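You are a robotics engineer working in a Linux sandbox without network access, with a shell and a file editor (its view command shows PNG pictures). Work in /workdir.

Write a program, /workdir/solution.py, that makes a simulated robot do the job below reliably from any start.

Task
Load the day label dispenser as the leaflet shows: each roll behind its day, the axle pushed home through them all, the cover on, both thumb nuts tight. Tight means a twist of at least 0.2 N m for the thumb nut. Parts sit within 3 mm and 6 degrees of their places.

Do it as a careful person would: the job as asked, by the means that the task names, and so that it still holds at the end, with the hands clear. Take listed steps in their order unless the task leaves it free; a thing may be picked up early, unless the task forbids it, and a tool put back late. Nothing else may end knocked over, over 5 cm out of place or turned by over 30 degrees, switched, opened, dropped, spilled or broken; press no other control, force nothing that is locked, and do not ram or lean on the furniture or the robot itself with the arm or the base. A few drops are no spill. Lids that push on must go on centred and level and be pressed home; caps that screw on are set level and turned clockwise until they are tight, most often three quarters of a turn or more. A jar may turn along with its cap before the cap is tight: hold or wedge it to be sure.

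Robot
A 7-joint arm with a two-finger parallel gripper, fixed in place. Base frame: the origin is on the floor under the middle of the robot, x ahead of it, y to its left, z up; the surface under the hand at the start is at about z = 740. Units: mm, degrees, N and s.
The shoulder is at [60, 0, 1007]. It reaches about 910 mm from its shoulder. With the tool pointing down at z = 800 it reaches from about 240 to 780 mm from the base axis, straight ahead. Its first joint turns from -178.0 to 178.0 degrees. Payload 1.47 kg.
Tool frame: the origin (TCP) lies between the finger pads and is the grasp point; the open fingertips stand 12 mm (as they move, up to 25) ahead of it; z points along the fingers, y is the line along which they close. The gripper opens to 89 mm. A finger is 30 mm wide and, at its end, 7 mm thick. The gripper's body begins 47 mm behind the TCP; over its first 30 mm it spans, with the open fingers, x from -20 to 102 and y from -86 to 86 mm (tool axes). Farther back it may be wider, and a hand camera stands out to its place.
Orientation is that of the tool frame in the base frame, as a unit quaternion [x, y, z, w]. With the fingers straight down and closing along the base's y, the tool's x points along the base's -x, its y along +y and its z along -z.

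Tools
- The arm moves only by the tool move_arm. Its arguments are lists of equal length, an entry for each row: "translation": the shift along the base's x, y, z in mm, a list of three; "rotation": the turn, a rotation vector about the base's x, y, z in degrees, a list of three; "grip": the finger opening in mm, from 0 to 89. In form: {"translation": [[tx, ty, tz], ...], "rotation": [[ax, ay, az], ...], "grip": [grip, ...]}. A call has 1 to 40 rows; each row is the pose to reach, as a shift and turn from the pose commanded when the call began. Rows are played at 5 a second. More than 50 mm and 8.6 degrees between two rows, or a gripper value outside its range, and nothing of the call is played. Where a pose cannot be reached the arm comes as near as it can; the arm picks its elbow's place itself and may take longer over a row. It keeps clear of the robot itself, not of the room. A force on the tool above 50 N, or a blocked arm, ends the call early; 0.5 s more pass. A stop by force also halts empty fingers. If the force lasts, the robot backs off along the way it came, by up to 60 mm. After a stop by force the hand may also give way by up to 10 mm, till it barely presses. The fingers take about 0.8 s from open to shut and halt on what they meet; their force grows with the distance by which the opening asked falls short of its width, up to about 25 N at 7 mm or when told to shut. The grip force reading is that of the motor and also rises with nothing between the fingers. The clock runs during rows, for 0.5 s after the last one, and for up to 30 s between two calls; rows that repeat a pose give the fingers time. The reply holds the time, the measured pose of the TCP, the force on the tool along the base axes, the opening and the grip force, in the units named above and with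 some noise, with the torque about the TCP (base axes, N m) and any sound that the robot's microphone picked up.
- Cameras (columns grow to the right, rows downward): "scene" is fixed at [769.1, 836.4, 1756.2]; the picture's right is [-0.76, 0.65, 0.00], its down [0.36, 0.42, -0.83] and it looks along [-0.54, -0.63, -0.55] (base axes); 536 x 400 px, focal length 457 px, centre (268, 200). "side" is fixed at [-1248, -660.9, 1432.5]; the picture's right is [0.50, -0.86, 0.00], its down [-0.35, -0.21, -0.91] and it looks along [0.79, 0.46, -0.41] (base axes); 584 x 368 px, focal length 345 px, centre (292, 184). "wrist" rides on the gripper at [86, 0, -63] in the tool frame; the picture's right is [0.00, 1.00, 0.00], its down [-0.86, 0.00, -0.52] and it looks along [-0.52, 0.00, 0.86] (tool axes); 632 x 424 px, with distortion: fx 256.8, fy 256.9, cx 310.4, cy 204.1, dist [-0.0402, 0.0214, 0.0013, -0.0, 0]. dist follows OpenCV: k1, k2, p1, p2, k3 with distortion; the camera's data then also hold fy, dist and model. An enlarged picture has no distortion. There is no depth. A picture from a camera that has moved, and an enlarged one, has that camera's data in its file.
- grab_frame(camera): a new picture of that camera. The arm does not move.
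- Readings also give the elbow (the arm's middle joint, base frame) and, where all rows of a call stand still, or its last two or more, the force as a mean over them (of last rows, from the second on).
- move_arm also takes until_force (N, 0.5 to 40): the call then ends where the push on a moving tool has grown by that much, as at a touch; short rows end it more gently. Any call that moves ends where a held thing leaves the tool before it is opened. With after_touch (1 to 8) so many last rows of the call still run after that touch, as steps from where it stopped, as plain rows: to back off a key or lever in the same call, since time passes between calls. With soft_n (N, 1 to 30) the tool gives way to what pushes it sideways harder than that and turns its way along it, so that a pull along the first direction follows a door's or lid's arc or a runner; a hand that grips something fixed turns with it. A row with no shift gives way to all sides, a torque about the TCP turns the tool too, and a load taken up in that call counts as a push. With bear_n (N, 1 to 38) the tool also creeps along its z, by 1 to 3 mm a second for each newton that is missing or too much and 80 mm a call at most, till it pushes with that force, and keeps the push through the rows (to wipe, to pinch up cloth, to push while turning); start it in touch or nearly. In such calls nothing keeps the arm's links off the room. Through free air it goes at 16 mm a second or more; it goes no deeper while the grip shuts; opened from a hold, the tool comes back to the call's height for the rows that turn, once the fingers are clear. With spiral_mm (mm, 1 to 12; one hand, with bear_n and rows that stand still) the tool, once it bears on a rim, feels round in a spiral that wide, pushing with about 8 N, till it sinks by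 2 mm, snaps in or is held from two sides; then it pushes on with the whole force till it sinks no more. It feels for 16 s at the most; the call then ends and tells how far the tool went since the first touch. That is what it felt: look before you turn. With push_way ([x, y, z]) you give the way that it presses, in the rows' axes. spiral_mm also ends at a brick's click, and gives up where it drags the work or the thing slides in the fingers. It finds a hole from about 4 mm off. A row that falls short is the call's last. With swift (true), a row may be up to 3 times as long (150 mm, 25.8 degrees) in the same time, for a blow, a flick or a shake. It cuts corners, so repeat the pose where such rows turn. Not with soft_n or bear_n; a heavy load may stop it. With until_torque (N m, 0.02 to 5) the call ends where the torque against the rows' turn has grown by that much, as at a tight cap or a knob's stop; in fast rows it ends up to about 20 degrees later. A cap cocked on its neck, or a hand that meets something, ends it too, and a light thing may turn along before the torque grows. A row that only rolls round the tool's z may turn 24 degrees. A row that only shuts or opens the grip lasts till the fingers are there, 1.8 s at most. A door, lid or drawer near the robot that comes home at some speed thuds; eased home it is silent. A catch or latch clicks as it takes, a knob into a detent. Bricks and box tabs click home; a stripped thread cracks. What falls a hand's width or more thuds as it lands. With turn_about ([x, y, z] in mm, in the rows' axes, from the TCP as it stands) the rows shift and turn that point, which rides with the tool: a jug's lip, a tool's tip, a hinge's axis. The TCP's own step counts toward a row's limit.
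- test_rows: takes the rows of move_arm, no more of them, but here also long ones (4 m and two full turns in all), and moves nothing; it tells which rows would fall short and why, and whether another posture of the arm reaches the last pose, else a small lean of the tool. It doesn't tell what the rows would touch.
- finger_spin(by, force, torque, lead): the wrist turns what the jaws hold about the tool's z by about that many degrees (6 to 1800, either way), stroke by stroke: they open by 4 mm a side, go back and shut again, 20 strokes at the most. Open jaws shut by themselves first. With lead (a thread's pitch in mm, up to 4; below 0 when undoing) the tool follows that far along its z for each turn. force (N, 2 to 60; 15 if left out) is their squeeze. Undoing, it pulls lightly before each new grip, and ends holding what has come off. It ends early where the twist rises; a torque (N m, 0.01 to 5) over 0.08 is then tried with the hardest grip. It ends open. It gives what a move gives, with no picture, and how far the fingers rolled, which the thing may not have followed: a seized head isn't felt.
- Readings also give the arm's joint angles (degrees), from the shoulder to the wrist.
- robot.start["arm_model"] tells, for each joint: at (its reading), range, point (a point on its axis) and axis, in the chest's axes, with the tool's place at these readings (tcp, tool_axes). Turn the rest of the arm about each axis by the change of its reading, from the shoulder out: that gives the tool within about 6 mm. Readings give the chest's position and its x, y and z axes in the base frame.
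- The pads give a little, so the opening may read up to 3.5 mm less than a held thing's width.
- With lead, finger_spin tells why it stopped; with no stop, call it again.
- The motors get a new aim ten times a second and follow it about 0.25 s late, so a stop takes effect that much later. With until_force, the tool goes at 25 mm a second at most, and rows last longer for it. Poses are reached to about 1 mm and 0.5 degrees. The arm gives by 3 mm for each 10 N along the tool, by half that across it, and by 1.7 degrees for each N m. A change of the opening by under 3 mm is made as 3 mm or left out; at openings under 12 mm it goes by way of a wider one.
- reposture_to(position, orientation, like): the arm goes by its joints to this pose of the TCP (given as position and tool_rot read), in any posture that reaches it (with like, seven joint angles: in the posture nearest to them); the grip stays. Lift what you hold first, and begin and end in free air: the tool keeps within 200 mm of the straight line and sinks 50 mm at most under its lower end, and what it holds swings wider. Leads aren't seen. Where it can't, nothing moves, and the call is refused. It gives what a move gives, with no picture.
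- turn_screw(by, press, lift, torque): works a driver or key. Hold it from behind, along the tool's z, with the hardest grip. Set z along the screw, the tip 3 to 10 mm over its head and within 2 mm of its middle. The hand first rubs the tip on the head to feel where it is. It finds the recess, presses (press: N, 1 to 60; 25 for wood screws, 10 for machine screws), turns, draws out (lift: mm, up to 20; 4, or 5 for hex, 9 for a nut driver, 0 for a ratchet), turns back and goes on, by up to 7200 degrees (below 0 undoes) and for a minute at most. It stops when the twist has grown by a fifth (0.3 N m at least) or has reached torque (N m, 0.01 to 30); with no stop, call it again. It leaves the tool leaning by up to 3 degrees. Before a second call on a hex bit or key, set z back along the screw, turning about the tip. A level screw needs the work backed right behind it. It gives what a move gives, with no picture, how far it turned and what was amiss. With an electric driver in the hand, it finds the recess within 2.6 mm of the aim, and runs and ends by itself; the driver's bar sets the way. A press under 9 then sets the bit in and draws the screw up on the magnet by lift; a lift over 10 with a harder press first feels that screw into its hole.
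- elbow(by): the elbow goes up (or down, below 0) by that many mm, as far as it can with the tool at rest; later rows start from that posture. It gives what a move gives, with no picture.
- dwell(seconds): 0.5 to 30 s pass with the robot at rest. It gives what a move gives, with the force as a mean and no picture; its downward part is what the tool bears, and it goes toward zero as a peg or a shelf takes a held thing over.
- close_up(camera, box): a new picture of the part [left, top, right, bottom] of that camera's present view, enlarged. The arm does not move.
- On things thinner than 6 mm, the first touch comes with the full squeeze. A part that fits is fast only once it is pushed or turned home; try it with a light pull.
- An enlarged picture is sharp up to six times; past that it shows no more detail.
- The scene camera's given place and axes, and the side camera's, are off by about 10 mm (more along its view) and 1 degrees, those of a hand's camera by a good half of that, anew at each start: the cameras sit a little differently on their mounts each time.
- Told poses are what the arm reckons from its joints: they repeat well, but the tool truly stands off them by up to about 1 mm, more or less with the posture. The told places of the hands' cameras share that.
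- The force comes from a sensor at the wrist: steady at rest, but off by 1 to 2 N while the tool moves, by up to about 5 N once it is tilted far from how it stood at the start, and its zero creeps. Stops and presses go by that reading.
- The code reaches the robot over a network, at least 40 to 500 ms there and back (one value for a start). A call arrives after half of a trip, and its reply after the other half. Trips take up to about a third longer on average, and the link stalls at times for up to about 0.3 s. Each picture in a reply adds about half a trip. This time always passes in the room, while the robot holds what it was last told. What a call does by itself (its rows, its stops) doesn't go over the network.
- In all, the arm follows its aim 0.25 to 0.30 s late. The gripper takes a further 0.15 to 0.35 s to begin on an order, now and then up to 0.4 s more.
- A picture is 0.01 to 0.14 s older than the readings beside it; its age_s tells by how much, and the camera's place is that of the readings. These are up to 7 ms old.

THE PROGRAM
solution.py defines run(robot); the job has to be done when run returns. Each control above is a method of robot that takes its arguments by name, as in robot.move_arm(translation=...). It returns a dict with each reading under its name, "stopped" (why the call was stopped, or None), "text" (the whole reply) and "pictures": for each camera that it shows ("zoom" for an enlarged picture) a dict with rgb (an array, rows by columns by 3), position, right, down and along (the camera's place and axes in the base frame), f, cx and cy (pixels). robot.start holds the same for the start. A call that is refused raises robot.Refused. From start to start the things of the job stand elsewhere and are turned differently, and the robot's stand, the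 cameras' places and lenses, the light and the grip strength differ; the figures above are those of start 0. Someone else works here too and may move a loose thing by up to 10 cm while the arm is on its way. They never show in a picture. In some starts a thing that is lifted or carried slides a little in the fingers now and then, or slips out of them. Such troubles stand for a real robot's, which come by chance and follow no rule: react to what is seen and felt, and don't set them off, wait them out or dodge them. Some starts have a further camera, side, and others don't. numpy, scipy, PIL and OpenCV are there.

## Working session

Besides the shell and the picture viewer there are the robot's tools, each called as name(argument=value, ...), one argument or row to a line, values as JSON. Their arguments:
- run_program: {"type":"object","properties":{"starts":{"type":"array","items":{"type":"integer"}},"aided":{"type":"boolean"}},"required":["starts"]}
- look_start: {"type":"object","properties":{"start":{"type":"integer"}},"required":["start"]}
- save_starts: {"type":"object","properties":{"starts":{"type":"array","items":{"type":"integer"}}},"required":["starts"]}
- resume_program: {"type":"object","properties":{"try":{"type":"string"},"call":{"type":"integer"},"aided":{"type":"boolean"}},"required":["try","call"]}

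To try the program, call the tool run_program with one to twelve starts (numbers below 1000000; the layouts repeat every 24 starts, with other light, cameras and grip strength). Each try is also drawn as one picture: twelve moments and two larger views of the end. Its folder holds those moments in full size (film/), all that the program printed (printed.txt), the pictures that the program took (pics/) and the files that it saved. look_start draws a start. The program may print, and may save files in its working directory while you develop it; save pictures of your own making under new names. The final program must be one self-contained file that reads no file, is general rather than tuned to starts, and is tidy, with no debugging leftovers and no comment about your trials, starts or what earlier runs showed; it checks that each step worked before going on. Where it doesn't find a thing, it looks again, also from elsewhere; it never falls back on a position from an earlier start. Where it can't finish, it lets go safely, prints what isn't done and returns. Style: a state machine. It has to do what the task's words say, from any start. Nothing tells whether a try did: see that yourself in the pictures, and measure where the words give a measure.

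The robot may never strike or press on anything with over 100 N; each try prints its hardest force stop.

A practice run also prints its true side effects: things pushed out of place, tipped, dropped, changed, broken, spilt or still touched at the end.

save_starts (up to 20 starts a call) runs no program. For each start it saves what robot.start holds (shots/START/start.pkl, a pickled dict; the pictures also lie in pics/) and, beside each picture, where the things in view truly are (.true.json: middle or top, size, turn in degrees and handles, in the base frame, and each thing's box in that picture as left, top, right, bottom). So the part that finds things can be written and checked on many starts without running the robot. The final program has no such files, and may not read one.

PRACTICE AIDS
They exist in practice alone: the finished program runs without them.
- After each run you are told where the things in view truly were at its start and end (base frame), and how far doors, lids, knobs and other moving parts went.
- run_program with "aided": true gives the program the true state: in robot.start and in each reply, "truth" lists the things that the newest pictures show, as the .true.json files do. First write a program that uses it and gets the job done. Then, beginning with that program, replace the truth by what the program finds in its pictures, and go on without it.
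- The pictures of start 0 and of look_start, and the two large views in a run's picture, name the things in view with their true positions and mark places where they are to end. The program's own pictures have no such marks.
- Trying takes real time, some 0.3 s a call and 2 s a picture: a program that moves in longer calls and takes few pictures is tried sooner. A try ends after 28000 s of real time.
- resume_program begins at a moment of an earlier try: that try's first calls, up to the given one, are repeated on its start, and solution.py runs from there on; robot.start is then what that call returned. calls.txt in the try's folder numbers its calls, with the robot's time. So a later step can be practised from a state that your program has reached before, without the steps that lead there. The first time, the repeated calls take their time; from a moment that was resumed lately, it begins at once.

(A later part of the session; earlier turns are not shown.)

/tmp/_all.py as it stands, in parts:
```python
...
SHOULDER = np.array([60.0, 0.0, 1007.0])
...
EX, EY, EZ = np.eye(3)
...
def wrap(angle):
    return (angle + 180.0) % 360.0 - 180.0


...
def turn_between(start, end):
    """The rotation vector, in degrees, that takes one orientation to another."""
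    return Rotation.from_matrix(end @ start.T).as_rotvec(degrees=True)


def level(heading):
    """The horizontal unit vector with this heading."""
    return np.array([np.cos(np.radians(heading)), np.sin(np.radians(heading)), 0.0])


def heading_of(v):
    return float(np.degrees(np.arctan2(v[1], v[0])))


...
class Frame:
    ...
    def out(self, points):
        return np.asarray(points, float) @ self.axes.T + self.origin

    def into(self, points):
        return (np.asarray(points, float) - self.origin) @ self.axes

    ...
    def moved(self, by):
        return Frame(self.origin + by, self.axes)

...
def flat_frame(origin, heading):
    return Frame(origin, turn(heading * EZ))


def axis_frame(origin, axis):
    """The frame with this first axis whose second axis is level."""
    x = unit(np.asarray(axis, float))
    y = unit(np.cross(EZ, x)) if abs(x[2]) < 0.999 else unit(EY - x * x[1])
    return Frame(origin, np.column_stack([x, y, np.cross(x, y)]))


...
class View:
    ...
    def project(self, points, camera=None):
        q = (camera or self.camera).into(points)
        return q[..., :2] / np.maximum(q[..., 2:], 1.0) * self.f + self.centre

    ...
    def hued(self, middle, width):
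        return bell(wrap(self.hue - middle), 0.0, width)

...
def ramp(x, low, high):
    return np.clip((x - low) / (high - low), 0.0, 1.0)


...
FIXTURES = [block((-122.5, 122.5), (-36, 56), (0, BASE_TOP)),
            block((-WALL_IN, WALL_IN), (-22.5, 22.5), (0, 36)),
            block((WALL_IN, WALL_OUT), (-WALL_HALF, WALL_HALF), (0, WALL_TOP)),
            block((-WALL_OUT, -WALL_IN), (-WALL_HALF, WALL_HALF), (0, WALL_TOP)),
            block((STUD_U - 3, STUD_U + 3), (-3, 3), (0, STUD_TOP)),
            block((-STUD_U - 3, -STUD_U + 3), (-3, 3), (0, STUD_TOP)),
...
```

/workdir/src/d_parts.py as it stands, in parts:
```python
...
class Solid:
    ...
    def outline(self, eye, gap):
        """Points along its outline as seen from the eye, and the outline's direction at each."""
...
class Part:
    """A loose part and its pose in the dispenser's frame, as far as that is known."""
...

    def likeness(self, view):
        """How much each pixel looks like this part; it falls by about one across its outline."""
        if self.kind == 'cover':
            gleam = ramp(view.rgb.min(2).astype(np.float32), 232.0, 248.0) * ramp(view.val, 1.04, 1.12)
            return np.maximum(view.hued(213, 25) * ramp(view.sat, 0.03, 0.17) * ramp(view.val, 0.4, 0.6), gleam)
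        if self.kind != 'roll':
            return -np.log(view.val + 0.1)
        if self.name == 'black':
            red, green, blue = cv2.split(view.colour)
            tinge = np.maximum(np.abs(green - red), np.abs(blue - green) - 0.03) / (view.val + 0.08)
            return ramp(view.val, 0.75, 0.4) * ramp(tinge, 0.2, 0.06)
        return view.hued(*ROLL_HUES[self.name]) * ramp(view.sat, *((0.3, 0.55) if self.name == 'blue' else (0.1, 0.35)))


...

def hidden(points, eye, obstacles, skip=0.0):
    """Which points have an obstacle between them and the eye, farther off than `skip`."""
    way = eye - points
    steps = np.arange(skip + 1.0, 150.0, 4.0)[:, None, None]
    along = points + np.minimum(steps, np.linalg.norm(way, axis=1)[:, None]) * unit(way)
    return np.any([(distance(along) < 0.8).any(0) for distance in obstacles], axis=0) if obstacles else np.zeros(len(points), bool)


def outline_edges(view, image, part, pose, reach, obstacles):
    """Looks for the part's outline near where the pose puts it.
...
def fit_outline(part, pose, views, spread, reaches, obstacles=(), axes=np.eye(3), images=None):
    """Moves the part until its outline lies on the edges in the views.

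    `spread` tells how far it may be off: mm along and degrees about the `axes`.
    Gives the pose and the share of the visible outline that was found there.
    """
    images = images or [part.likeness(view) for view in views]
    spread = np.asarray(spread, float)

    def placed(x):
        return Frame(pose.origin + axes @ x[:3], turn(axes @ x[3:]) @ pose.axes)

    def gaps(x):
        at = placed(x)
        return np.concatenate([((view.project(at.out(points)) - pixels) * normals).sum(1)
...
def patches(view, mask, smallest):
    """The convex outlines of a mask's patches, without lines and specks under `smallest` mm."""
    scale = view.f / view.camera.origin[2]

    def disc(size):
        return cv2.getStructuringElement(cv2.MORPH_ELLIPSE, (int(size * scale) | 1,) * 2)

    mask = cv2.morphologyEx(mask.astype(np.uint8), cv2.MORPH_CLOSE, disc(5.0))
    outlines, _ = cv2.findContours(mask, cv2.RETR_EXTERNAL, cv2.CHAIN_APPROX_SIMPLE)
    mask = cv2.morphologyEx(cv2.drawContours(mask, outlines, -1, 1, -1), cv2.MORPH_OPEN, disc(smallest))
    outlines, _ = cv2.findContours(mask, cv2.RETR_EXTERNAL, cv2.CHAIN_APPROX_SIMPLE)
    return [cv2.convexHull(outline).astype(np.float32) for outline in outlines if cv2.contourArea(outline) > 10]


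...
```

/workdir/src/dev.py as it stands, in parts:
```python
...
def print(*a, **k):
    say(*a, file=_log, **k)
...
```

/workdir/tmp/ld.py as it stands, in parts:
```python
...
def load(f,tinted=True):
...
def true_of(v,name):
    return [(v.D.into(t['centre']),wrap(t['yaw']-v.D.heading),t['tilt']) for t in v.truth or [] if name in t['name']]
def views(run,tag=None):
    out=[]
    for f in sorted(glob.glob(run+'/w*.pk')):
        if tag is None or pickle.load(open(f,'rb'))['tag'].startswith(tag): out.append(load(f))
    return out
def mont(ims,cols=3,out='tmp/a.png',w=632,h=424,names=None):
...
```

View /workdir/tmp/a.png

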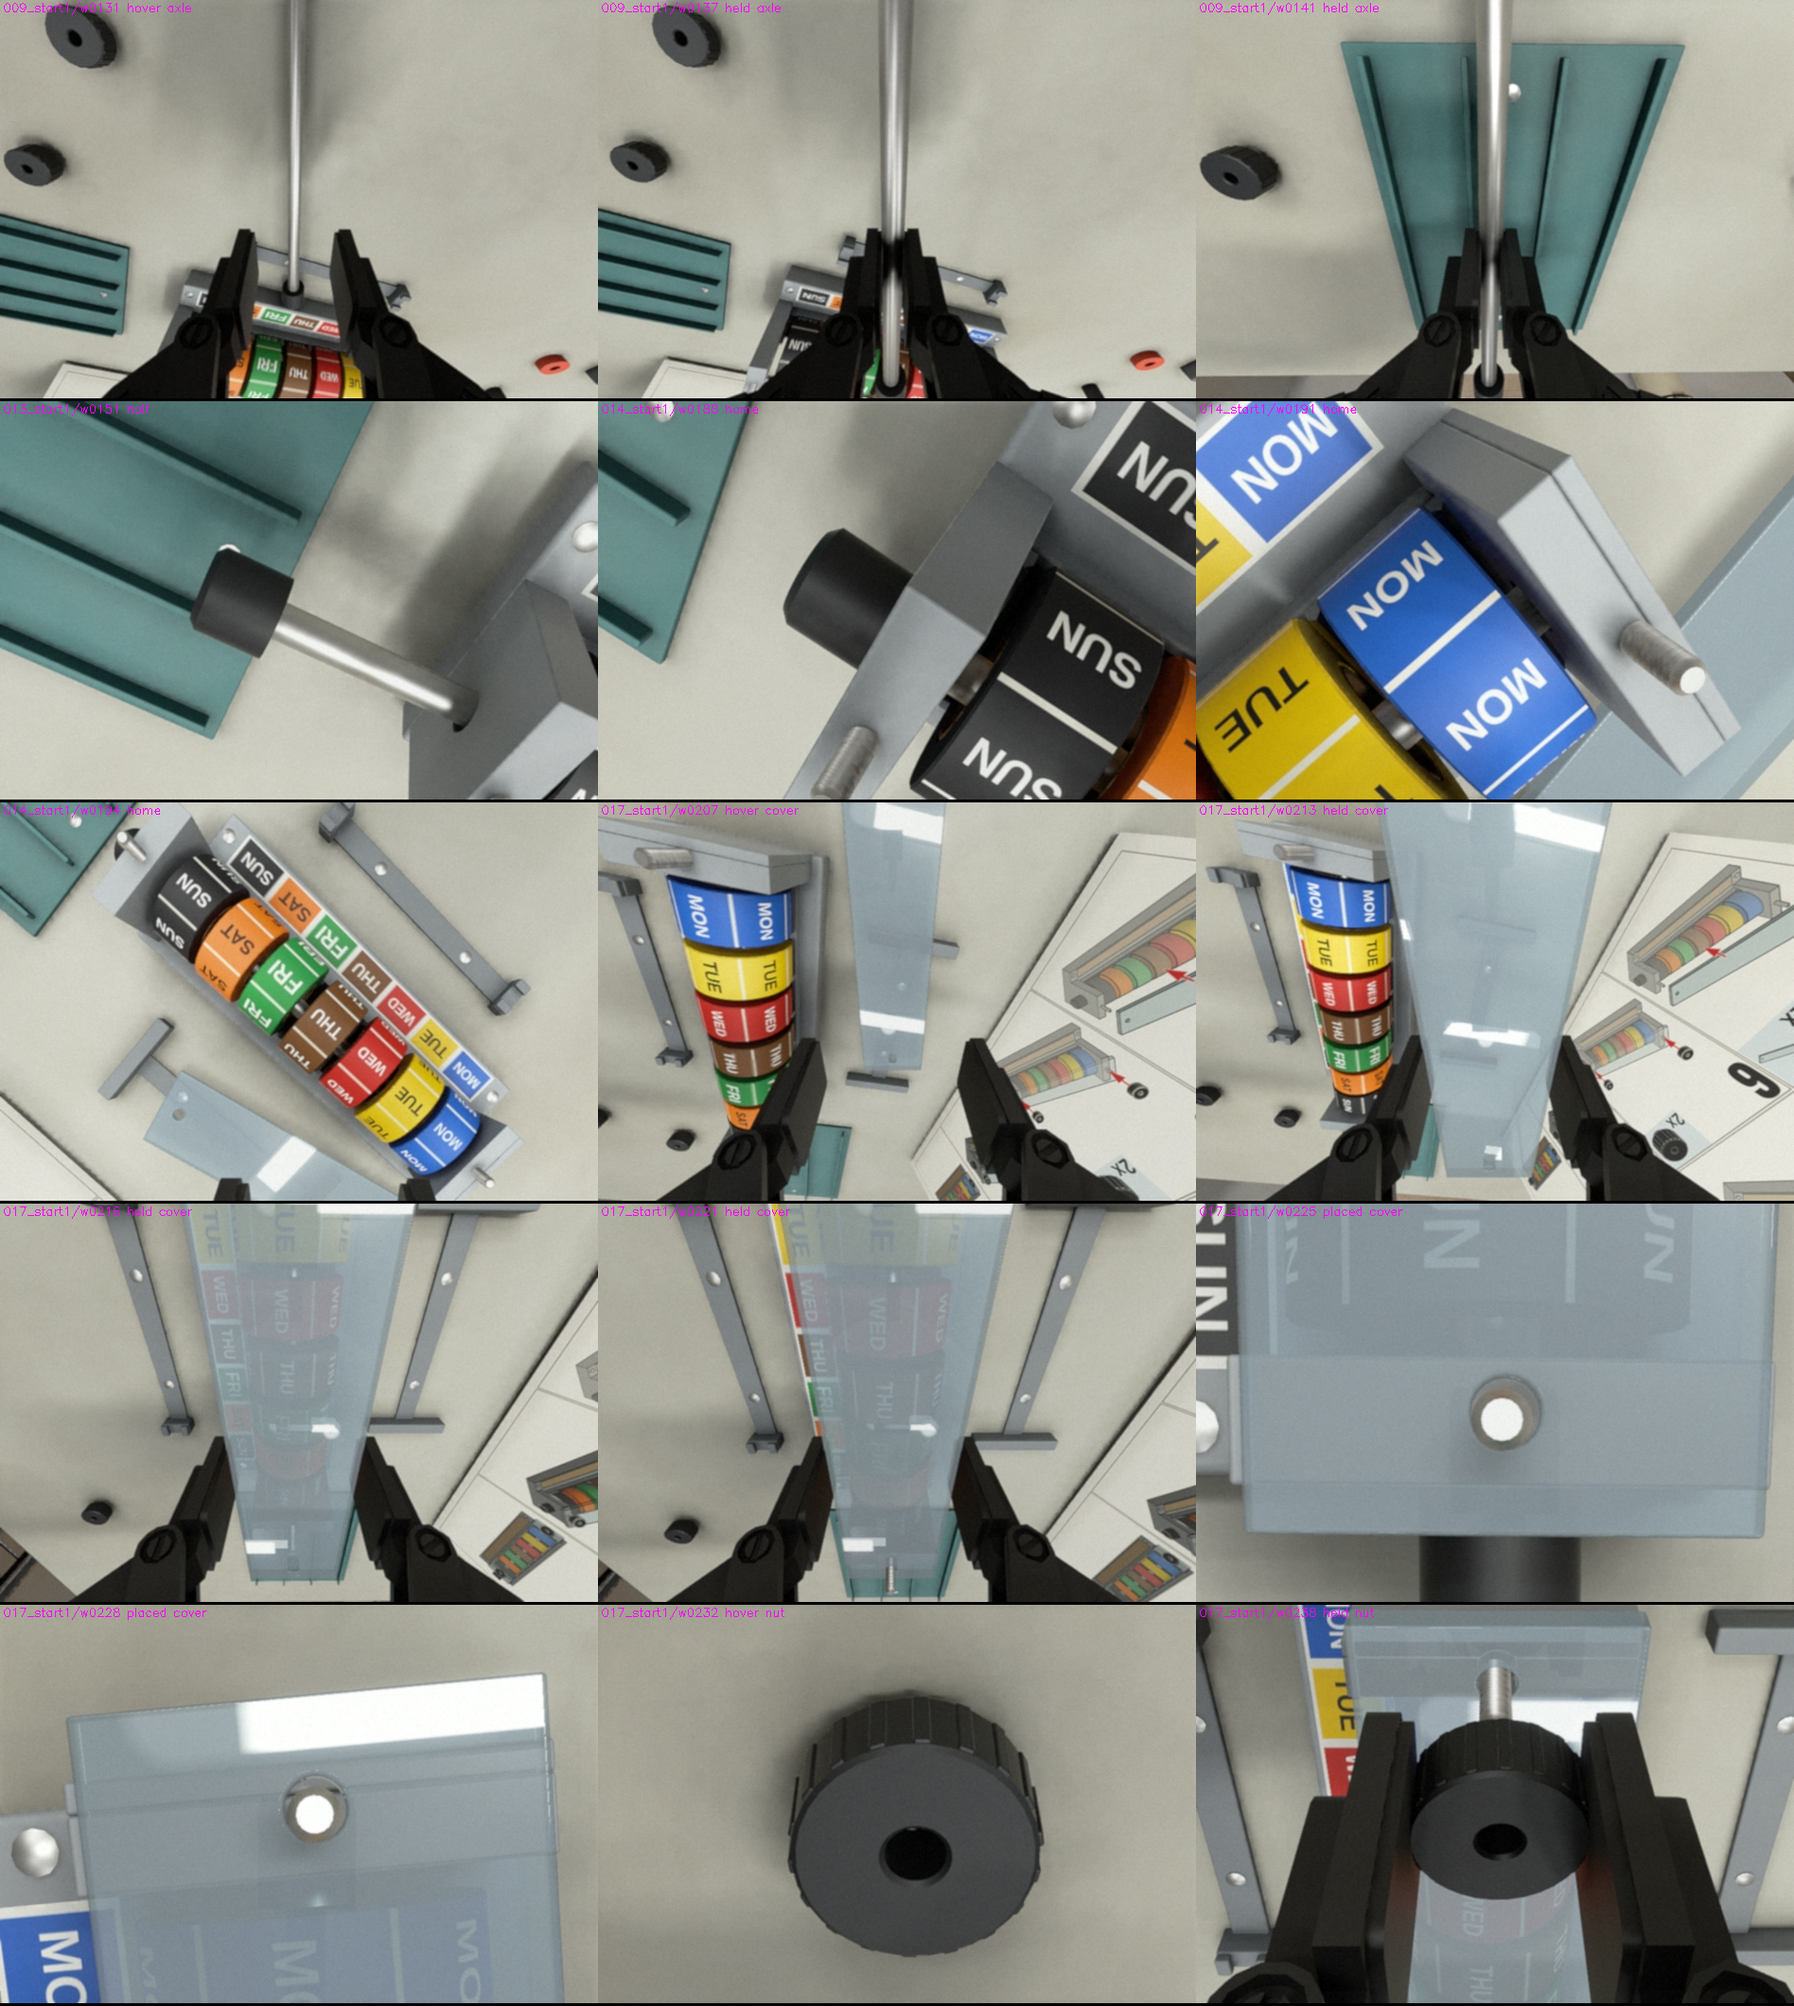

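```bash
cd /workdir && python3 - <<'E'
s=open('src/d_parts.py').read()
old=s[s.index("    def likeness(self, view):"):s.index("        if self.name == 'black':")]
new='''    def likeness(self, view, pose=None):
        """How much each pixel looks like this part; it falls by about one across its outline."""
        if self.kind == 'cover':
            gleam = ramp(view.rgb.min(2).astype(np.float32), 232.0, 248.0) * ramp(view.val, 1.04, 1.12)
            return np.maximum(view.hued(213, 25) * ramp(view.sat, 0.03, 0.17) * ramp(view.val, 0.4, 0.6), gleam)
        if self.kind == 'nut':
            return -np.log(view.val + 0.1)
        if self.kind == 'axle':
            nearest = np.linalg.norm(pose.into(view.camera.origin)[1:])
            matt = cv2.morphologyEx(view.val, cv2.MORPH_OPEN, disc(8.0 * view.f / max(nearest, 60.0)))
            return np.log(1.2 / (np.minimum(matt, 1.1) + 0.1)) * (1.0 - tray_colour(view))
'''
s=s.replace(old,new)
s=s.replace('''def hidden(points''','''def disc(pixels):
    return cv2.getStructuringElement(cv2.MORPH_ELLIPSE, (int(min(pixels, 120.0)) | 1,) * 2)


def tray_colour(view):
    return view.hued(188, 22) * ramp(view.sat, 0.08, 0.34)


def hidden(points''')
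s=s.replace("images or [part.likeness(view) for view in views]","images or [part.likeness(view, pose) for view in views]")
s=s.replace('''    def disc(size):
        return cv2.getStructuringElement(cv2.MORPH_ELLIPSE, (int(size * scale) | 1,) * 2)

''','').replace("scale = view.f / view.camera.origin[2]\n\n    mask","scale = view.f / view.camera.origin[2]\n    mask").replace("disc(5.0)","disc(5.0 * scale)").replace("disc(smallest)","disc(smallest * scale)")
open('src/d_parts.py','w').write(s)
E
cat >> tmp/ld.py <<'E'
def draw(v,part,pose,reach=1.0,obst=(),like=False):
    L=part.likeness(v,pose)
    im=v.rgb.copy() if not like else np.dstack([(np.clip(L/max(1,np.percentile(L,99)),0,1)*255).astype(np.uint8)]*3).copy()
    pts,nrm,pix,fall=outline_edges(v,L,part,pose,reach,obst)
    for p,q,f in zip(v.project(pose.out(pts)),pix,fall):
        cv2.circle(im,tuple(np.round(p*8).astype(int)),9,(0,255,0) if f>0.08 else (255,0,0),-1,shift=3)
    return im
E
cat > tmp/t_fit.py <<'E'
exec(open('tmp/ld.py').read())
rng=np.random.default_rng(0)
ims=[]
for r in sorted(glob.glob('runs/00[67]_*'))[:15]:
    for v in views(r,'axle'):
        part=Part('axle','axle'); T=true_of(v,'axle')[0]; pose=axis_frame(T[0],level(T[1]+180)-0.023*EZ*(T[0][2]<12)); spread=(8,8,1,.1,.3,3)
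        g=pose.moved([*rng.normal(0,3,2),0])
        t0=time.time()
        p,q=fit_outline(part,g,[v],spread,(8,4,2,1),FIXTURES[:-1])
        print(r[5:],v.tag.ljust(18),'q %.2f'%q,pose.into(p.origin).round(1),turn_between(pose.axes,p.axes).round(1),'tilt',T[2],'%.2fs'%(time.time()-t0))
        if len(ims)<3: ims.append(draw(v,part,p,1.0,FIXTURES[:-1],True))
for v in views('runs/009_start1'):
    if 'axle' in v.tag:
        part=Part('axle','axle'); T=true_of(v,'axle')[0]; pose=axis_frame(T[0],level(T[1]+180)-0.023*EZ)
        p,q=fit_outline(part,pose,[v],(8,1,3,.1,3,1),(4,2,1),FIXTURES[:-1],axes=pose.axes)
        print(v.tag,'q %.2f'%q,pose.into(p.origin).round(1),pose.axes.T@turn_between(pose.axes,p.axes).round(1),T, [axle['foot_top_z'] for axle in v.truth if 'axle' in axle['name']])
        ims.append(draw(v,part,p,1.0,FIXTURES[:-1],True))
mont(ims,cols=3)
E
python3 tmp/t_fit.py
```

```text
006_start0 axle rod           q 0.38 [-0.2 -0.6 -1.1] [-0.  -0.2  1.1] tilt 1 0.08s
006_start14 axle rod           q 0.86 [-1.6  2.   0. ] [0.  0.1 0.7] tilt 1 0.08s
006_start4 axle rod           q 0.29 [-0.6  3.3 -0.6] [ 0.  -0.1  1.2] tilt 8 0.08s
007_start1 axle rod           q 0.68 [-1.6 -0.5  0.7] [ 0.   0.  -0.4] tilt 1 0.08s
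007_start11 axle rod           q 0.32 [-0.1 -0.5  0. ] [-0.  0.  1.] tilt 1 0.07s
007_start12 axle rod           q 0.38 [-1.5  1.3 -1.2] [-0.  -0.2  0. ] tilt 1 0.08s
007_start13 axle rod           q 0.37 [1.  1.5 0.2] [-0.   0.   0.3] tilt 1 0.08s
007_start15 axle rod           q 0.39 [ 0.2  2.5 -0.5] [ 0.  -0.   0.5] tilt 1 0.08s
007_start2 axle rod           q 0.57 [-1.1  0.7 -0.7] [ 0.  -0.  -0.1] tilt 1 0.08s
007_start3 axle rod           q 0.36 [ 0.6  0.4 -0.9] [ 0.  -0.2  0.5] tilt 1 0.07s
007_start5 axle rod           q 0.29 [-1.   0.9 -1.2] [ 0.  -0.   0.5] tilt 11 0.09s
007_start6 axle rod           q 0.20 [ 0.9  0.2 -0.8] [-0.  -0.1  0.4] tilt 1 0.08s
007_start7 axle rod           q 0.22 [-0.5 -1.2 -0.3] [-0.   0.  -0.6] tilt 1 0.08s
007_start8 axle rod           q 0.44 [ 1.1  0.5 -0.7] [-0.  -0.1  0.2] tilt 11 0.10s
007_start9 axle rod           q 0.33 [ 0.7  2.8 -0.2] [ 0.  -0.   0.8] tilt 8 0.07s
hover axle q 0.26 [-7.1 -0.8 -0.3] [-0.01 -1.39 -0.4 ] (array([-69.79, 184.68,   7.93]), -68.09725272415467, 1) [[734.0, 762.0]]
held axle q 1.00 [-0.2 -0.7 -0.7] [ 0.04  1.17 -0.1 ] (array([-69.79, 183.68,  86.93]), -68.09725272415467, 1) [[813.0, 842.0]]
held axle q 0.83 [-0.7 -0.8  2.5] [ 0.01 -1.3  -0.3 ] (array([-269.1 ,    1.02,   45.93]), 179.90274727584534, 2) [[771.0, 800.0]]
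```

View /workdir/tmp/a.png

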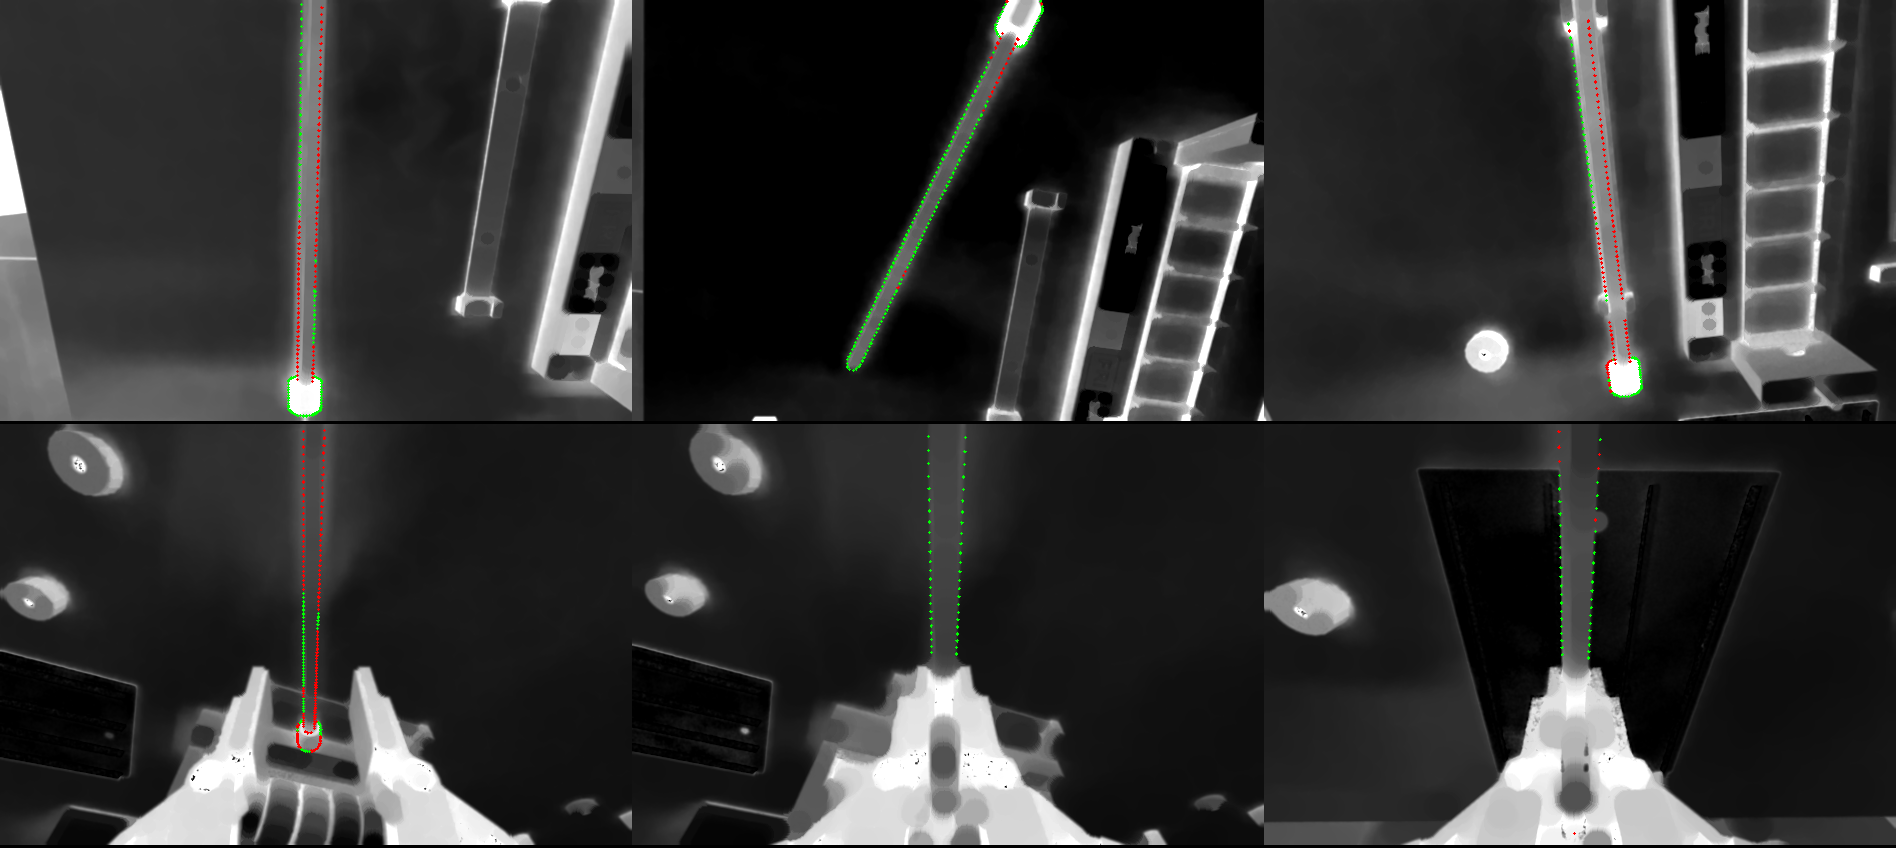

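```bash
cd /workdir && ls shots | tr '\n' ' '; ls shots/0 shots/0/pics 2>/dev/null; cat shots/0/*scene*.true.json 2>/dev/null | head -c 900; echo; grep -n "TOUCH" -A2 runs/009_start1/log.txt | head -20; tail -30 runs/020_start1/log.txt | cut -c1-220
```

```text
0 1 10 11 12 13 14 15 16 17 18 19 2 20 21 22 23 3 4 5 6 7 8 9 shots/0:
pics
start.pkl

shots/0/pics:
000_scene.json
000_scene.png
000_scene.true.json
000_side.json
000_side.png
000_side.true.json
000_wrist.json
000_wrist.png
000_wrist.true.json

   [260 t=615.0] 3  p=[117.8   0.3 110.8] F=[ 0.7 -1.2 -0.1] M=[-0.05 -0.07  0.19] w=26.7 gf=28.6   
     aim -16.2 got -15.7 [-106.0] []
   [262 t=616.5] 3  p=[118.2   0.3 110.6] F=[ 0.3 -0.8  0.2] M=[-0.05 -0.11  0.09] w=26.7 gf=27.6   
     aim -21.2 got -21.1 [-106.0] []
   [264 t=618.0] 3  p=[118.9   0.3 110.9] F=[ 1.7 -1.1 -0.2] M=[ 0.19 -0.05  0.  ] w=26.5 gf=27.6   
     aim -26.2 got -26.1 [-106.0] []
   [266 t=619.5] 3  p=[119.7   0.1 110.5] F=[ 2.9 -1.9 -0. ] M=[ 0.29 -0.13  0.16] w=25.9 gf=28.1   
     aim -31.2 got -30.8 [-106.0] []
   [268 t=621.0] 3  p=[119.8  -0.1 110.2] F=[ 3.1 -4.3 -0.1] M=[ 0.08 -0.14  0.3 ] w=26.5 gf=27.8   
     aim -36.2 got -35.7 [-106.0] []
   [270 t=622.5] 3  p=[119.3  -0.3 110. ] F=[ 3.  -4.1 -0. ] M=[ 0.07 -0.21  0.31] w=26.5 gf=28.0   
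     aim -41.2 got -40.9 [-109.0] []
   [272 t=624.0] 3  p=[118.8  -0.3 109.8] F=[ 1.7 -3.8 -0.1] M=[ 0.02 -0.12  0.21] w=26.7 gf=28.1   
     aim -46.2 got -45.9 [-109.0] []
   [274 t=625.7] 3  p=[118.3  -0.3 109.5] F=[ 2.1 -4.4 -0.1] M=[-0.19 -0.05  0.19] w=26.7 gf=27.9   
     aim -51.2 got -51.0 [-109.0] []
   [276 t=627.4] 3  p=[117.3  -0.1 109.5] F=[ 0.8 -3.8  0. ] M=[ 0.08 -0.   -0.01] w=26.7 gf=27.4   
     aim -56.2 got -56.3 [-109.0] []
   [278 t=628.9] 3  p=[116.6   0.2 109.4] F=[-0.7 -3.7  0.2] M=[ 0.06 -0.13  0.06] w=26.5 gf=28.1   
     aim -61.2 got -61.2 [-109.0] []
   [280 t=630.4] 3  p=[116.5   0.3 109.5] F=[-2.1 -1.  -0. ] M=[ 0.09 -0.1   0.23] w=25.9 gf=27.8   
     aim -66.2 got -65.7 [-109.0] []
   [282 t=631.9] 3  p=[117.3  -0.  109.7] F=[-2.4 -2.4 -0.1] M=[-0.11  0.13  0.33] w=26.5 gf=27.3   
     aim -71.2 got -70.9 [-110.0] []
   [284 t=633.6] 3  p=[117.7  -0.5 109.6] F=[-2.1 -4.7 -1. ] M=[-0.12  0.03  0.2 ] w=26.7 gf=27.8   
     aim -76.2 got -75.9 [-110.0] []
   [286 t=635.1] 3  p=[117.4  -0.1 109.6] F=[-1.9 -2.9 -0.2] M=[0.03 0.02 0.17] w=26.7 gf=27.8   
     aim -81.2 got -80.9 [-110.0] []
   [288 t=636.6] 3  p=[117.4  -0.3 109.6] F=[-2.2 -4.  -0.7] M=[-0.08  0.12  0.13] w=26.7 gf=28.0   
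     aim -86.2 got -86.4 [-110.0] []
```

```bash
cd /workdir && cat src/x6.py; head -24 runs/020_start1/log.txt | cut -c1-200; for r in 018 019; do echo $r; cut -c1-330 runs/${r}_start1/log.txt | head -24; done; grep -m4 "TOUCH" -A1 runs/017_start1/log.txt | cut -c1-200
```

```text
def run(robot):
    J, state = make(robot); robot = J.robot; H = J.hand
    H.resync(robot.start); H.grip = H.width
    print(H.reply['joint angles'], heading_of((J.frame.axes.T @ H.R)[:, 0]))
    H.feel(); H.set_grip(0); H.feel(); h0 = heading_of(H.R[:, 0])
    for k in range(22):
        H.line(R=turn(-(1 if k < 6 else 5) * EZ) @ H.aim_R, rest=2); robot.grab_frame(camera='scene')
        print('     aim', round(wrap(heading_of(H.aim_R[:, 0]) - h0), 1), 'got', round(wrap(heading_of(H.R[:, 0]) - h0), 1), [t['yaw'] for t in robot.fresh if t['name'] == 'thumb nut' and t['centre'][2] > 800], H.reply['text'][H.reply['text'].index('chest axes'):].split('\n')[1:])
[24.8, 23.9, -16.4, 106.3, 7.4, 50.8, 64.2] -149.32877028097036
   [243 t=600.0] 3  p=[118.1   0.7 111.1] F=[-0.1 -0.3  0.1] M=[ 0.04 -0.01  0.  ] w=39.2 gf=0.0   
   [244 t=601.9] 4  p=[118.1   0.7 111.1] F=[-0.1 -0.2  0.4] M=[-0.27 -0.16  0.02] w=25.9 gf=28.1   
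   [245 t=603.2] 3  p=[118.1   0.7 111.1] F=[-0.1 -0.1  0.7] M=[-0.25 -0.14  0.03] w=25.9 gf=28.0   
   [246 t=604.5] 3  p=[118.1   0.7 111. ] F=[-0.6 -0.2  0.3] M=[0.24 0.02 0.23] w=25.9 gf=28.5   
     aim -1.2 got -0.7 [-104.0] []
   [248 t=606.0] 3  p=[118.2   0.7 111. ] F=[-0.3 -0.2  0.3] M=[-0.16 -0.06  0.23] w=26.5 gf=27.6   
     aim -2.2 got -2.0 [-104.0] []
   [250 t=607.5] 3  p=[118.3   0.7 111. ] F=[-0.1 -0.1  0.4] M=[-0.26 -0.08  0.23] w=26.5 gf=28.0   
     aim -3.2 got -2.8 [-104.0] []
   [252 t=609.1] 3  p=[118.3   0.8 110.9] F=[-0.4 -0.1  0.2] M=[ 0.22 -0.01  0.29] w=26.5 gf=27.6   
     aim -4.2 got -4.0 [-105.0] []
   [254 t=610.6] 3  p=[118.3   0.7 110.9] F=[-0.3 -0.2  0.4] M=[-0.13 -0.1   0.27] w=26.5 gf=27.8   
     aim -5.2 got -4.7 [-105.0] []
   [256 t=612.1] 3  p=[118.4   0.8 110.8] F=[-0.1 -0.1  0.2] M=[ 0.12 -0.01  0.28] w=26.5 gf=27.6   
     aim -6.2 got -5.9 [-105.0] []
   [258 t=613.6] 3  p=[118.6   0.7 110.8] F=[ 0.3 -0.3 -0.1] M=[-0.02 -0.01  0.19] w=26.7 gf=27.7   
     aim -11.2 got -11.0 [-106.0] []
   [260 t=615.0] 3  p=[117.8   0.3 110.8] F=[ 0.7 -1.2 -0.1] M=[-0.05 -0.07  0.19] w=26.7 gf=28.6   
     aim -16.2 got -15.7 [-106.0] []
   [262 t=616.5] 3  p=[118.2   0.3 110.6] F=[ 0.3 -0.8  0.2] M=[-0.05 -0.11  0.09] w=26.7 gf=27.6   
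     aim -21.2 got -21.1 [-106.0] []
   [264 t=618.0] 3  p=[118.9   0.3 110.9] F=[ 1.7 -1.1 -0.2] M=[ 0.19 -0.05  0.  ] w=26.5 gf=27.6   
     aim -26.2 got -26.1 [-106.0] []
018
   [243 t=488.9] finger_spin {'by': 720, 'force': 15, 'torque': 0.35, 'lead': 1.0} p=[117.1   0.3 115.8] F=[-0.  -0.5 -0.3] M=[0.09 0.01 0.  ] w=39.2 gf=0.1  {'fingers rolled': 720.0, 'strokes': 5} 
0]]
fingers rolled: 720.0
strokes: 5
   TRUE thumb nut [115.9   0.4  95.9] yaw -165.1 tilt 0 [828.0, 844.0]  
   TRUE thumb nut [-207.7  225.9    7.9] yaw 174.9 tilt 0 [740.0, 756.0]  
   [245 t=540.1] finger_spin {'by': 720, 'force': 15, 'torque': 0.35, 'lead': 1.0} p=[117.4   0.4 113.8] F=[-0.1 -0.4  0.2] M=[ 0.03 -0.05 -0.01] w=39.2 gf=0.0  {'fingers rolled': 720.0, 'strokes': 5} 
0]]
fingers rolled: 720.0
strokes: 5
   TRUE thumb nut [115.9   0.4  93.9] yaw -165.1 tilt 0 [826.0, 842.0]  
   TRUE thumb nut [-207.7  225.9    7.9] yaw 174.9 tilt 0 [740.0, 756.0]  
   [247 t=593.3] finger_spin {'by': 720, 'force': 15, 'torque': 0.35, 'lead': 1.0} p=[117.2   0.7 111.1] F=[-0.2 -0.3 -0.1] M=[ 0.04 -0.02 -0.02] w=39.2 gf=0.0  {'fingers rolled': 720.0, 'strokes': 6} 
0]]
fingers rolled: 720.0
strokes: 6
   TRUE thumb nut [115.9   0.4  91.9] yaw -166.1 tilt 0 [824.0, 840.0]  
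   TRUE thumb nut [-207.7  225.9    7.9] yaw 174.9 tilt 0 [740.0, 756.0]  
   [249 t=606.9] finger_spin {'by': 720, 'force': 15, 'torque': 0.35, 'lead': 1.0} p=[116.8   0.5 111.1] F=[-0.1 -0.2  0. ] M=[ 0.01 -0.   -0.01] w=39.2 gf=0.1 the twist at the wrist rose to the torque asked for {'fingers rolled': 9.0, 'strokes': 2} 
0]]
fingers rolled: 9.0
strokes: 2
stopped: the twist at the wrist rose to the torque asked for
   TRUE thumb nut [115.9   0.4  91.9] yaw 169.9 tilt 0 [824.0, 840.0]  
019
   [243 t=512.0] finger_spin {'by': 1800, 'force': 15, 'torque': 0.35, 'lead': 1.0} p=[117.    0.2 114.5] F=[-0.2 -0.3 -0.1] M=[ 0.04 -0.01 -0.02] w=39.2 gf=0.1  {'fingers rolled': 1140.0, 'strokes': 7} 
   [244 t=574.0] finger_spin {'by': 1800, 'force': 15, 'torque': 0.35, 'lead': 1.0} p=[117.9   0.1 111.7] F=[-0.2  0.3  0. ] M=[ 0.09 -0.07 -0.01] w=39.2 gf=0.0  {'fingers rolled': 930.0, 'strokes': 6} 
   [245 t=598.8] finger_spin {'by': 1800, 'force': 15, 'torque': 0.35, 'lead': 1.0} p=[118.    0.6 111.2] F=[-0.1 -0.2  0. ] M=[ 0.02 -0.03  0.  ] w=39.2 gf=0.0 the twist at the wrist rose to the torque asked for {'fingers rolled': 107.0, 'strokes': 3} 
   TRUE thumb nut [115.9   0.4  91.9] yaw 166.9 tilt 0 [824.0, 840.0]  
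   TRUE thumb nut [-207.7  225.9    7.9] yaw 174.9 tilt 0 [740.0, 756.0]  
   [218 t=411.8] 25 {'until_force': 2.5} p=[-30.   -0.5  95.9] F=[-0.1 -0.1  0.1] M=[ 0.06 -0.1   0.01] w=55.9 gf=27.5 stopped in row 24: TOUCH  
   [219 t=413.1] 3  p=[-30.   -0.5  95.9] F=[-0.1 -0.3 -0.1] M=[ 0.11  0.04 -0.01] w=55.9 gf=27.6   
--
   [239 t=444.4] 24 {'until_force': 3} p=[115.6   0.1 117.4] F=[-0.9 -0.2  0.4] M=[-0.   -0.01  0.02] w=26.5 gf=27.6 stopped in row 18: TOUCH  
   [240 t=445.7] 3  p=[115.6   0.1 117.4] F=[-0.8 -0.3  0.2] M=[-0.02 -0.04  0.02] w=26.5 gf=27.6   
```

```bash
cd /workdir && cat > tmp/lay.py <<'E'
exec(open('tmp/ld.py').read())
def truth_frame(th):
    red = np.array(th['red label roll']['centre']); br = np.array(th['brown label roll']['centre'])
    h = round(heading_of(br - red) / 45) * 45
    o = red + 374 * level(h) - 35 * level(h + 90); o[2] = 740
    return flat_frame(o, h)
def layout(s):
    th={};n=0
    T=json.load(open('shots/%d/pics/000_scene.true.json'%s))
    if isinstance(T,dict): T=T.get('things',T)
    for t in T:
        k=t['name']
        if k=='thumb nut': k+=str(n); n+=1
        th[k]=t
    return truth_frame(th),th
if __name__=='__main__' and 'lay.py' in sys.argv[0]:
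  for s in range(24):
    try: D,th=layout(s)
    except Exception as e: print(s,'ERR',e); continue
    f=lambda k:(D.into(th[k]['centre']).round(0).tolist(),round(wrap(th[k]['yaw']-D.heading)),th[k]['tilt']) if k in th else None
    print(s,'sh',D.into(SHOULDER).round(0),'axle',f('axle rod'),'cov',f('clear cover'),[f('thumb nut%d'%i) and f('thumb nut%d'%i)[0][:2] for i in (0,1)])
E
python3 tmp/lay.py
```

```text
0 sh [ 67. 563. 267.] axle ([-22.0, 208.0, 8.0], 179, 1) cov ([-1.0, -102.0, 15.0], -180, 0) [[-197.0, 186.0], [-322.0, 104.0]]
1 sh [ 25. 545. 267.] axle ([-69.0, 184.0, 8.0], -68, 1) cov ([82.0, -86.0, 15.0], -169, 0) [[-240.0, 132.0], [-207.0, 225.0]]
2 sh [ 67. 563. 267.] axle ([16.0, 194.0, 8.0], -87, 1) cov ([18.0, -116.0, 15.0], 178, 0) [[-176.0, 158.0], [-235.0, 237.0]]
3 sh [ 67. 563. 267.] axle ([-82.0, 180.0, 8.0], -180, 1) cov ([76.0, -84.0, 15.0], 179, 0) [[-165.0, 98.0], [-247.0, 120.0]]
4 sh [-75. 545. 267.] axle ([-10.0, 101.0, 17.0], -180, 8) cov ([72.0, -95.0, 15.0], -175, 4) [[-104.0, 194.0], [-211.0, 153.0]]
5 sh [ 67. 563. 267.] axle ([77.0, 233.0, 8.0], -116, 11) cov ([122.0, -77.0, 12.0], -173, 4) [[-223.0, 147.0], [-232.0, 238.0]]
6 sh [-715. -144.  267.] axle ([-97.0, 171.0, 8.0], 173, 1) cov ([-19.0, -103.0, 15.0], 179, 0) [[-264.0, 124.0], [-289.0, 218.0]]
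7 sh [-75. 545. 267.] axle ([-50.0, 176.0, 8.0], 38, 1) cov ([0.0, -102.0, 15.0], -180, 0) [[-199.0, 217.0], [-311.0, 106.0]]
8 sh [-75. 545. 267.] axle ([-45.0, 127.0, 9.0], 153, 11) cov ([-1.0, -122.0, 15.0], 179, 0) [[-228.0, 128.0], [-328.0, 190.0]]
9 sh [ 25. 545. 267.] axle ([-10.0, 101.0, 17.0], -180, 8) cov ([39.0, -89.0, 15.0], -179, 0) [[-222.0, 142.0], [-306.0, 107.0]]
10 sh [ 25. 545. 267.] axle ([-56.0, 139.0, 8.0], -149, 1) cov ([0.0, -102.0, 15.0], -180, 0) [[-221.0, 109.0], [-291.0, 103.0]]
11 sh [ 25. 545. 267.] axle ([-182.0, 227.0, 8.0], -18, 1) cov ([55.0, -90.0, 15.0], -180, 0) [[-179.0, 127.0], [-322.0, 139.0]]
12 sh [-75. 545. 267.] axle ([-175.0, 180.0, 8.0], 166, 1) cov ([-33.0, -113.0, 15.0], 178, 0) [[-227.0, 99.0], [-291.0, 101.0]]
13 sh [-715.  -94.  267.] axle ([-80.0, 194.0, 8.0], -130, 1) cov ([2.0, -85.0, 15.0], 177, 0) [[-206.0, 111.0], [-270.0, 175.0]]
14 sh [-715. -144.  267.] axle ([68.0, 179.0, 8.0], -19, 1) cov ([-56.0, -135.0, 13.0], 177, 5) [[-231.0, 111.0], [-283.0, 143.0]]
15 sh [-715.  -94.  267.] axle ([-125.0, 172.0, 8.0], -100, 1) cov ([-34.0, -83.0, 15.0], 178, 0) [[-192.0, 172.0], [-301.0, 115.0]]
16 sh [ 67. 563. 267.] axle ([-66.0, 146.0, 8.0], 38, 1) cov ([42.0, -99.0, 15.0], -179, 0) [[-218.0, 100.0], [-298.0, 117.0]]
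17 sh [ 67. 563. 267.] axle ([-20.0, 212.0, 8.0], -152, 1) cov ([-1.0, -96.0, 15.0], -179, 0) [[-242.0, 152.0], [-312.0, 236.0]]
18 sh [ 25. 545. 267.] axle ([100.0, 175.0, 8.0], -9, 1) cov ([0.0, -102.0, 15.0], -180, 0) [[-230.0, 160.0], [-291.0, 115.0]]
19 sh [-715.  -44.  267.] axle ([-65.0, 181.0, 8.0], -159, 1) cov ([0.0, -85.0, 15.0], -178, 0) [[-230.0, 164.0], [-319.0, 166.0]]
20 sh [-715.    6.  267.] axle ([30.0, 213.0, 10.0], -117, 13) cov ([-34.0, -93.0, 15.0], 174, 0) [[-234.0, 152.0], [-235.0, 100.0]]
21 sh [ 67. 563. 267.] axle ([28.0, 101.0, 8.0], 158, 1) cov ([-1.0, -87.0, 15.0], 178, 0) [[-167.0, 221.0], [-214.0, 164.0]]
22 sh [ 67. 563. 267.] axle ([-64.0, 210.0, 8.0], -133, 1) cov ([-1.0, -102.0, 15.0], -180, 0) [[-227.0, 133.0], [-291.0, 126.0]]
23 sh [ 25. 545. 267.] axle ([-11.0, 251.0, 8.0], -8, 1) cov ([-5.0, -105.0, 15.0], 178, 0) [[-198.0, 201.0], [-281.0, 136.0]]
```

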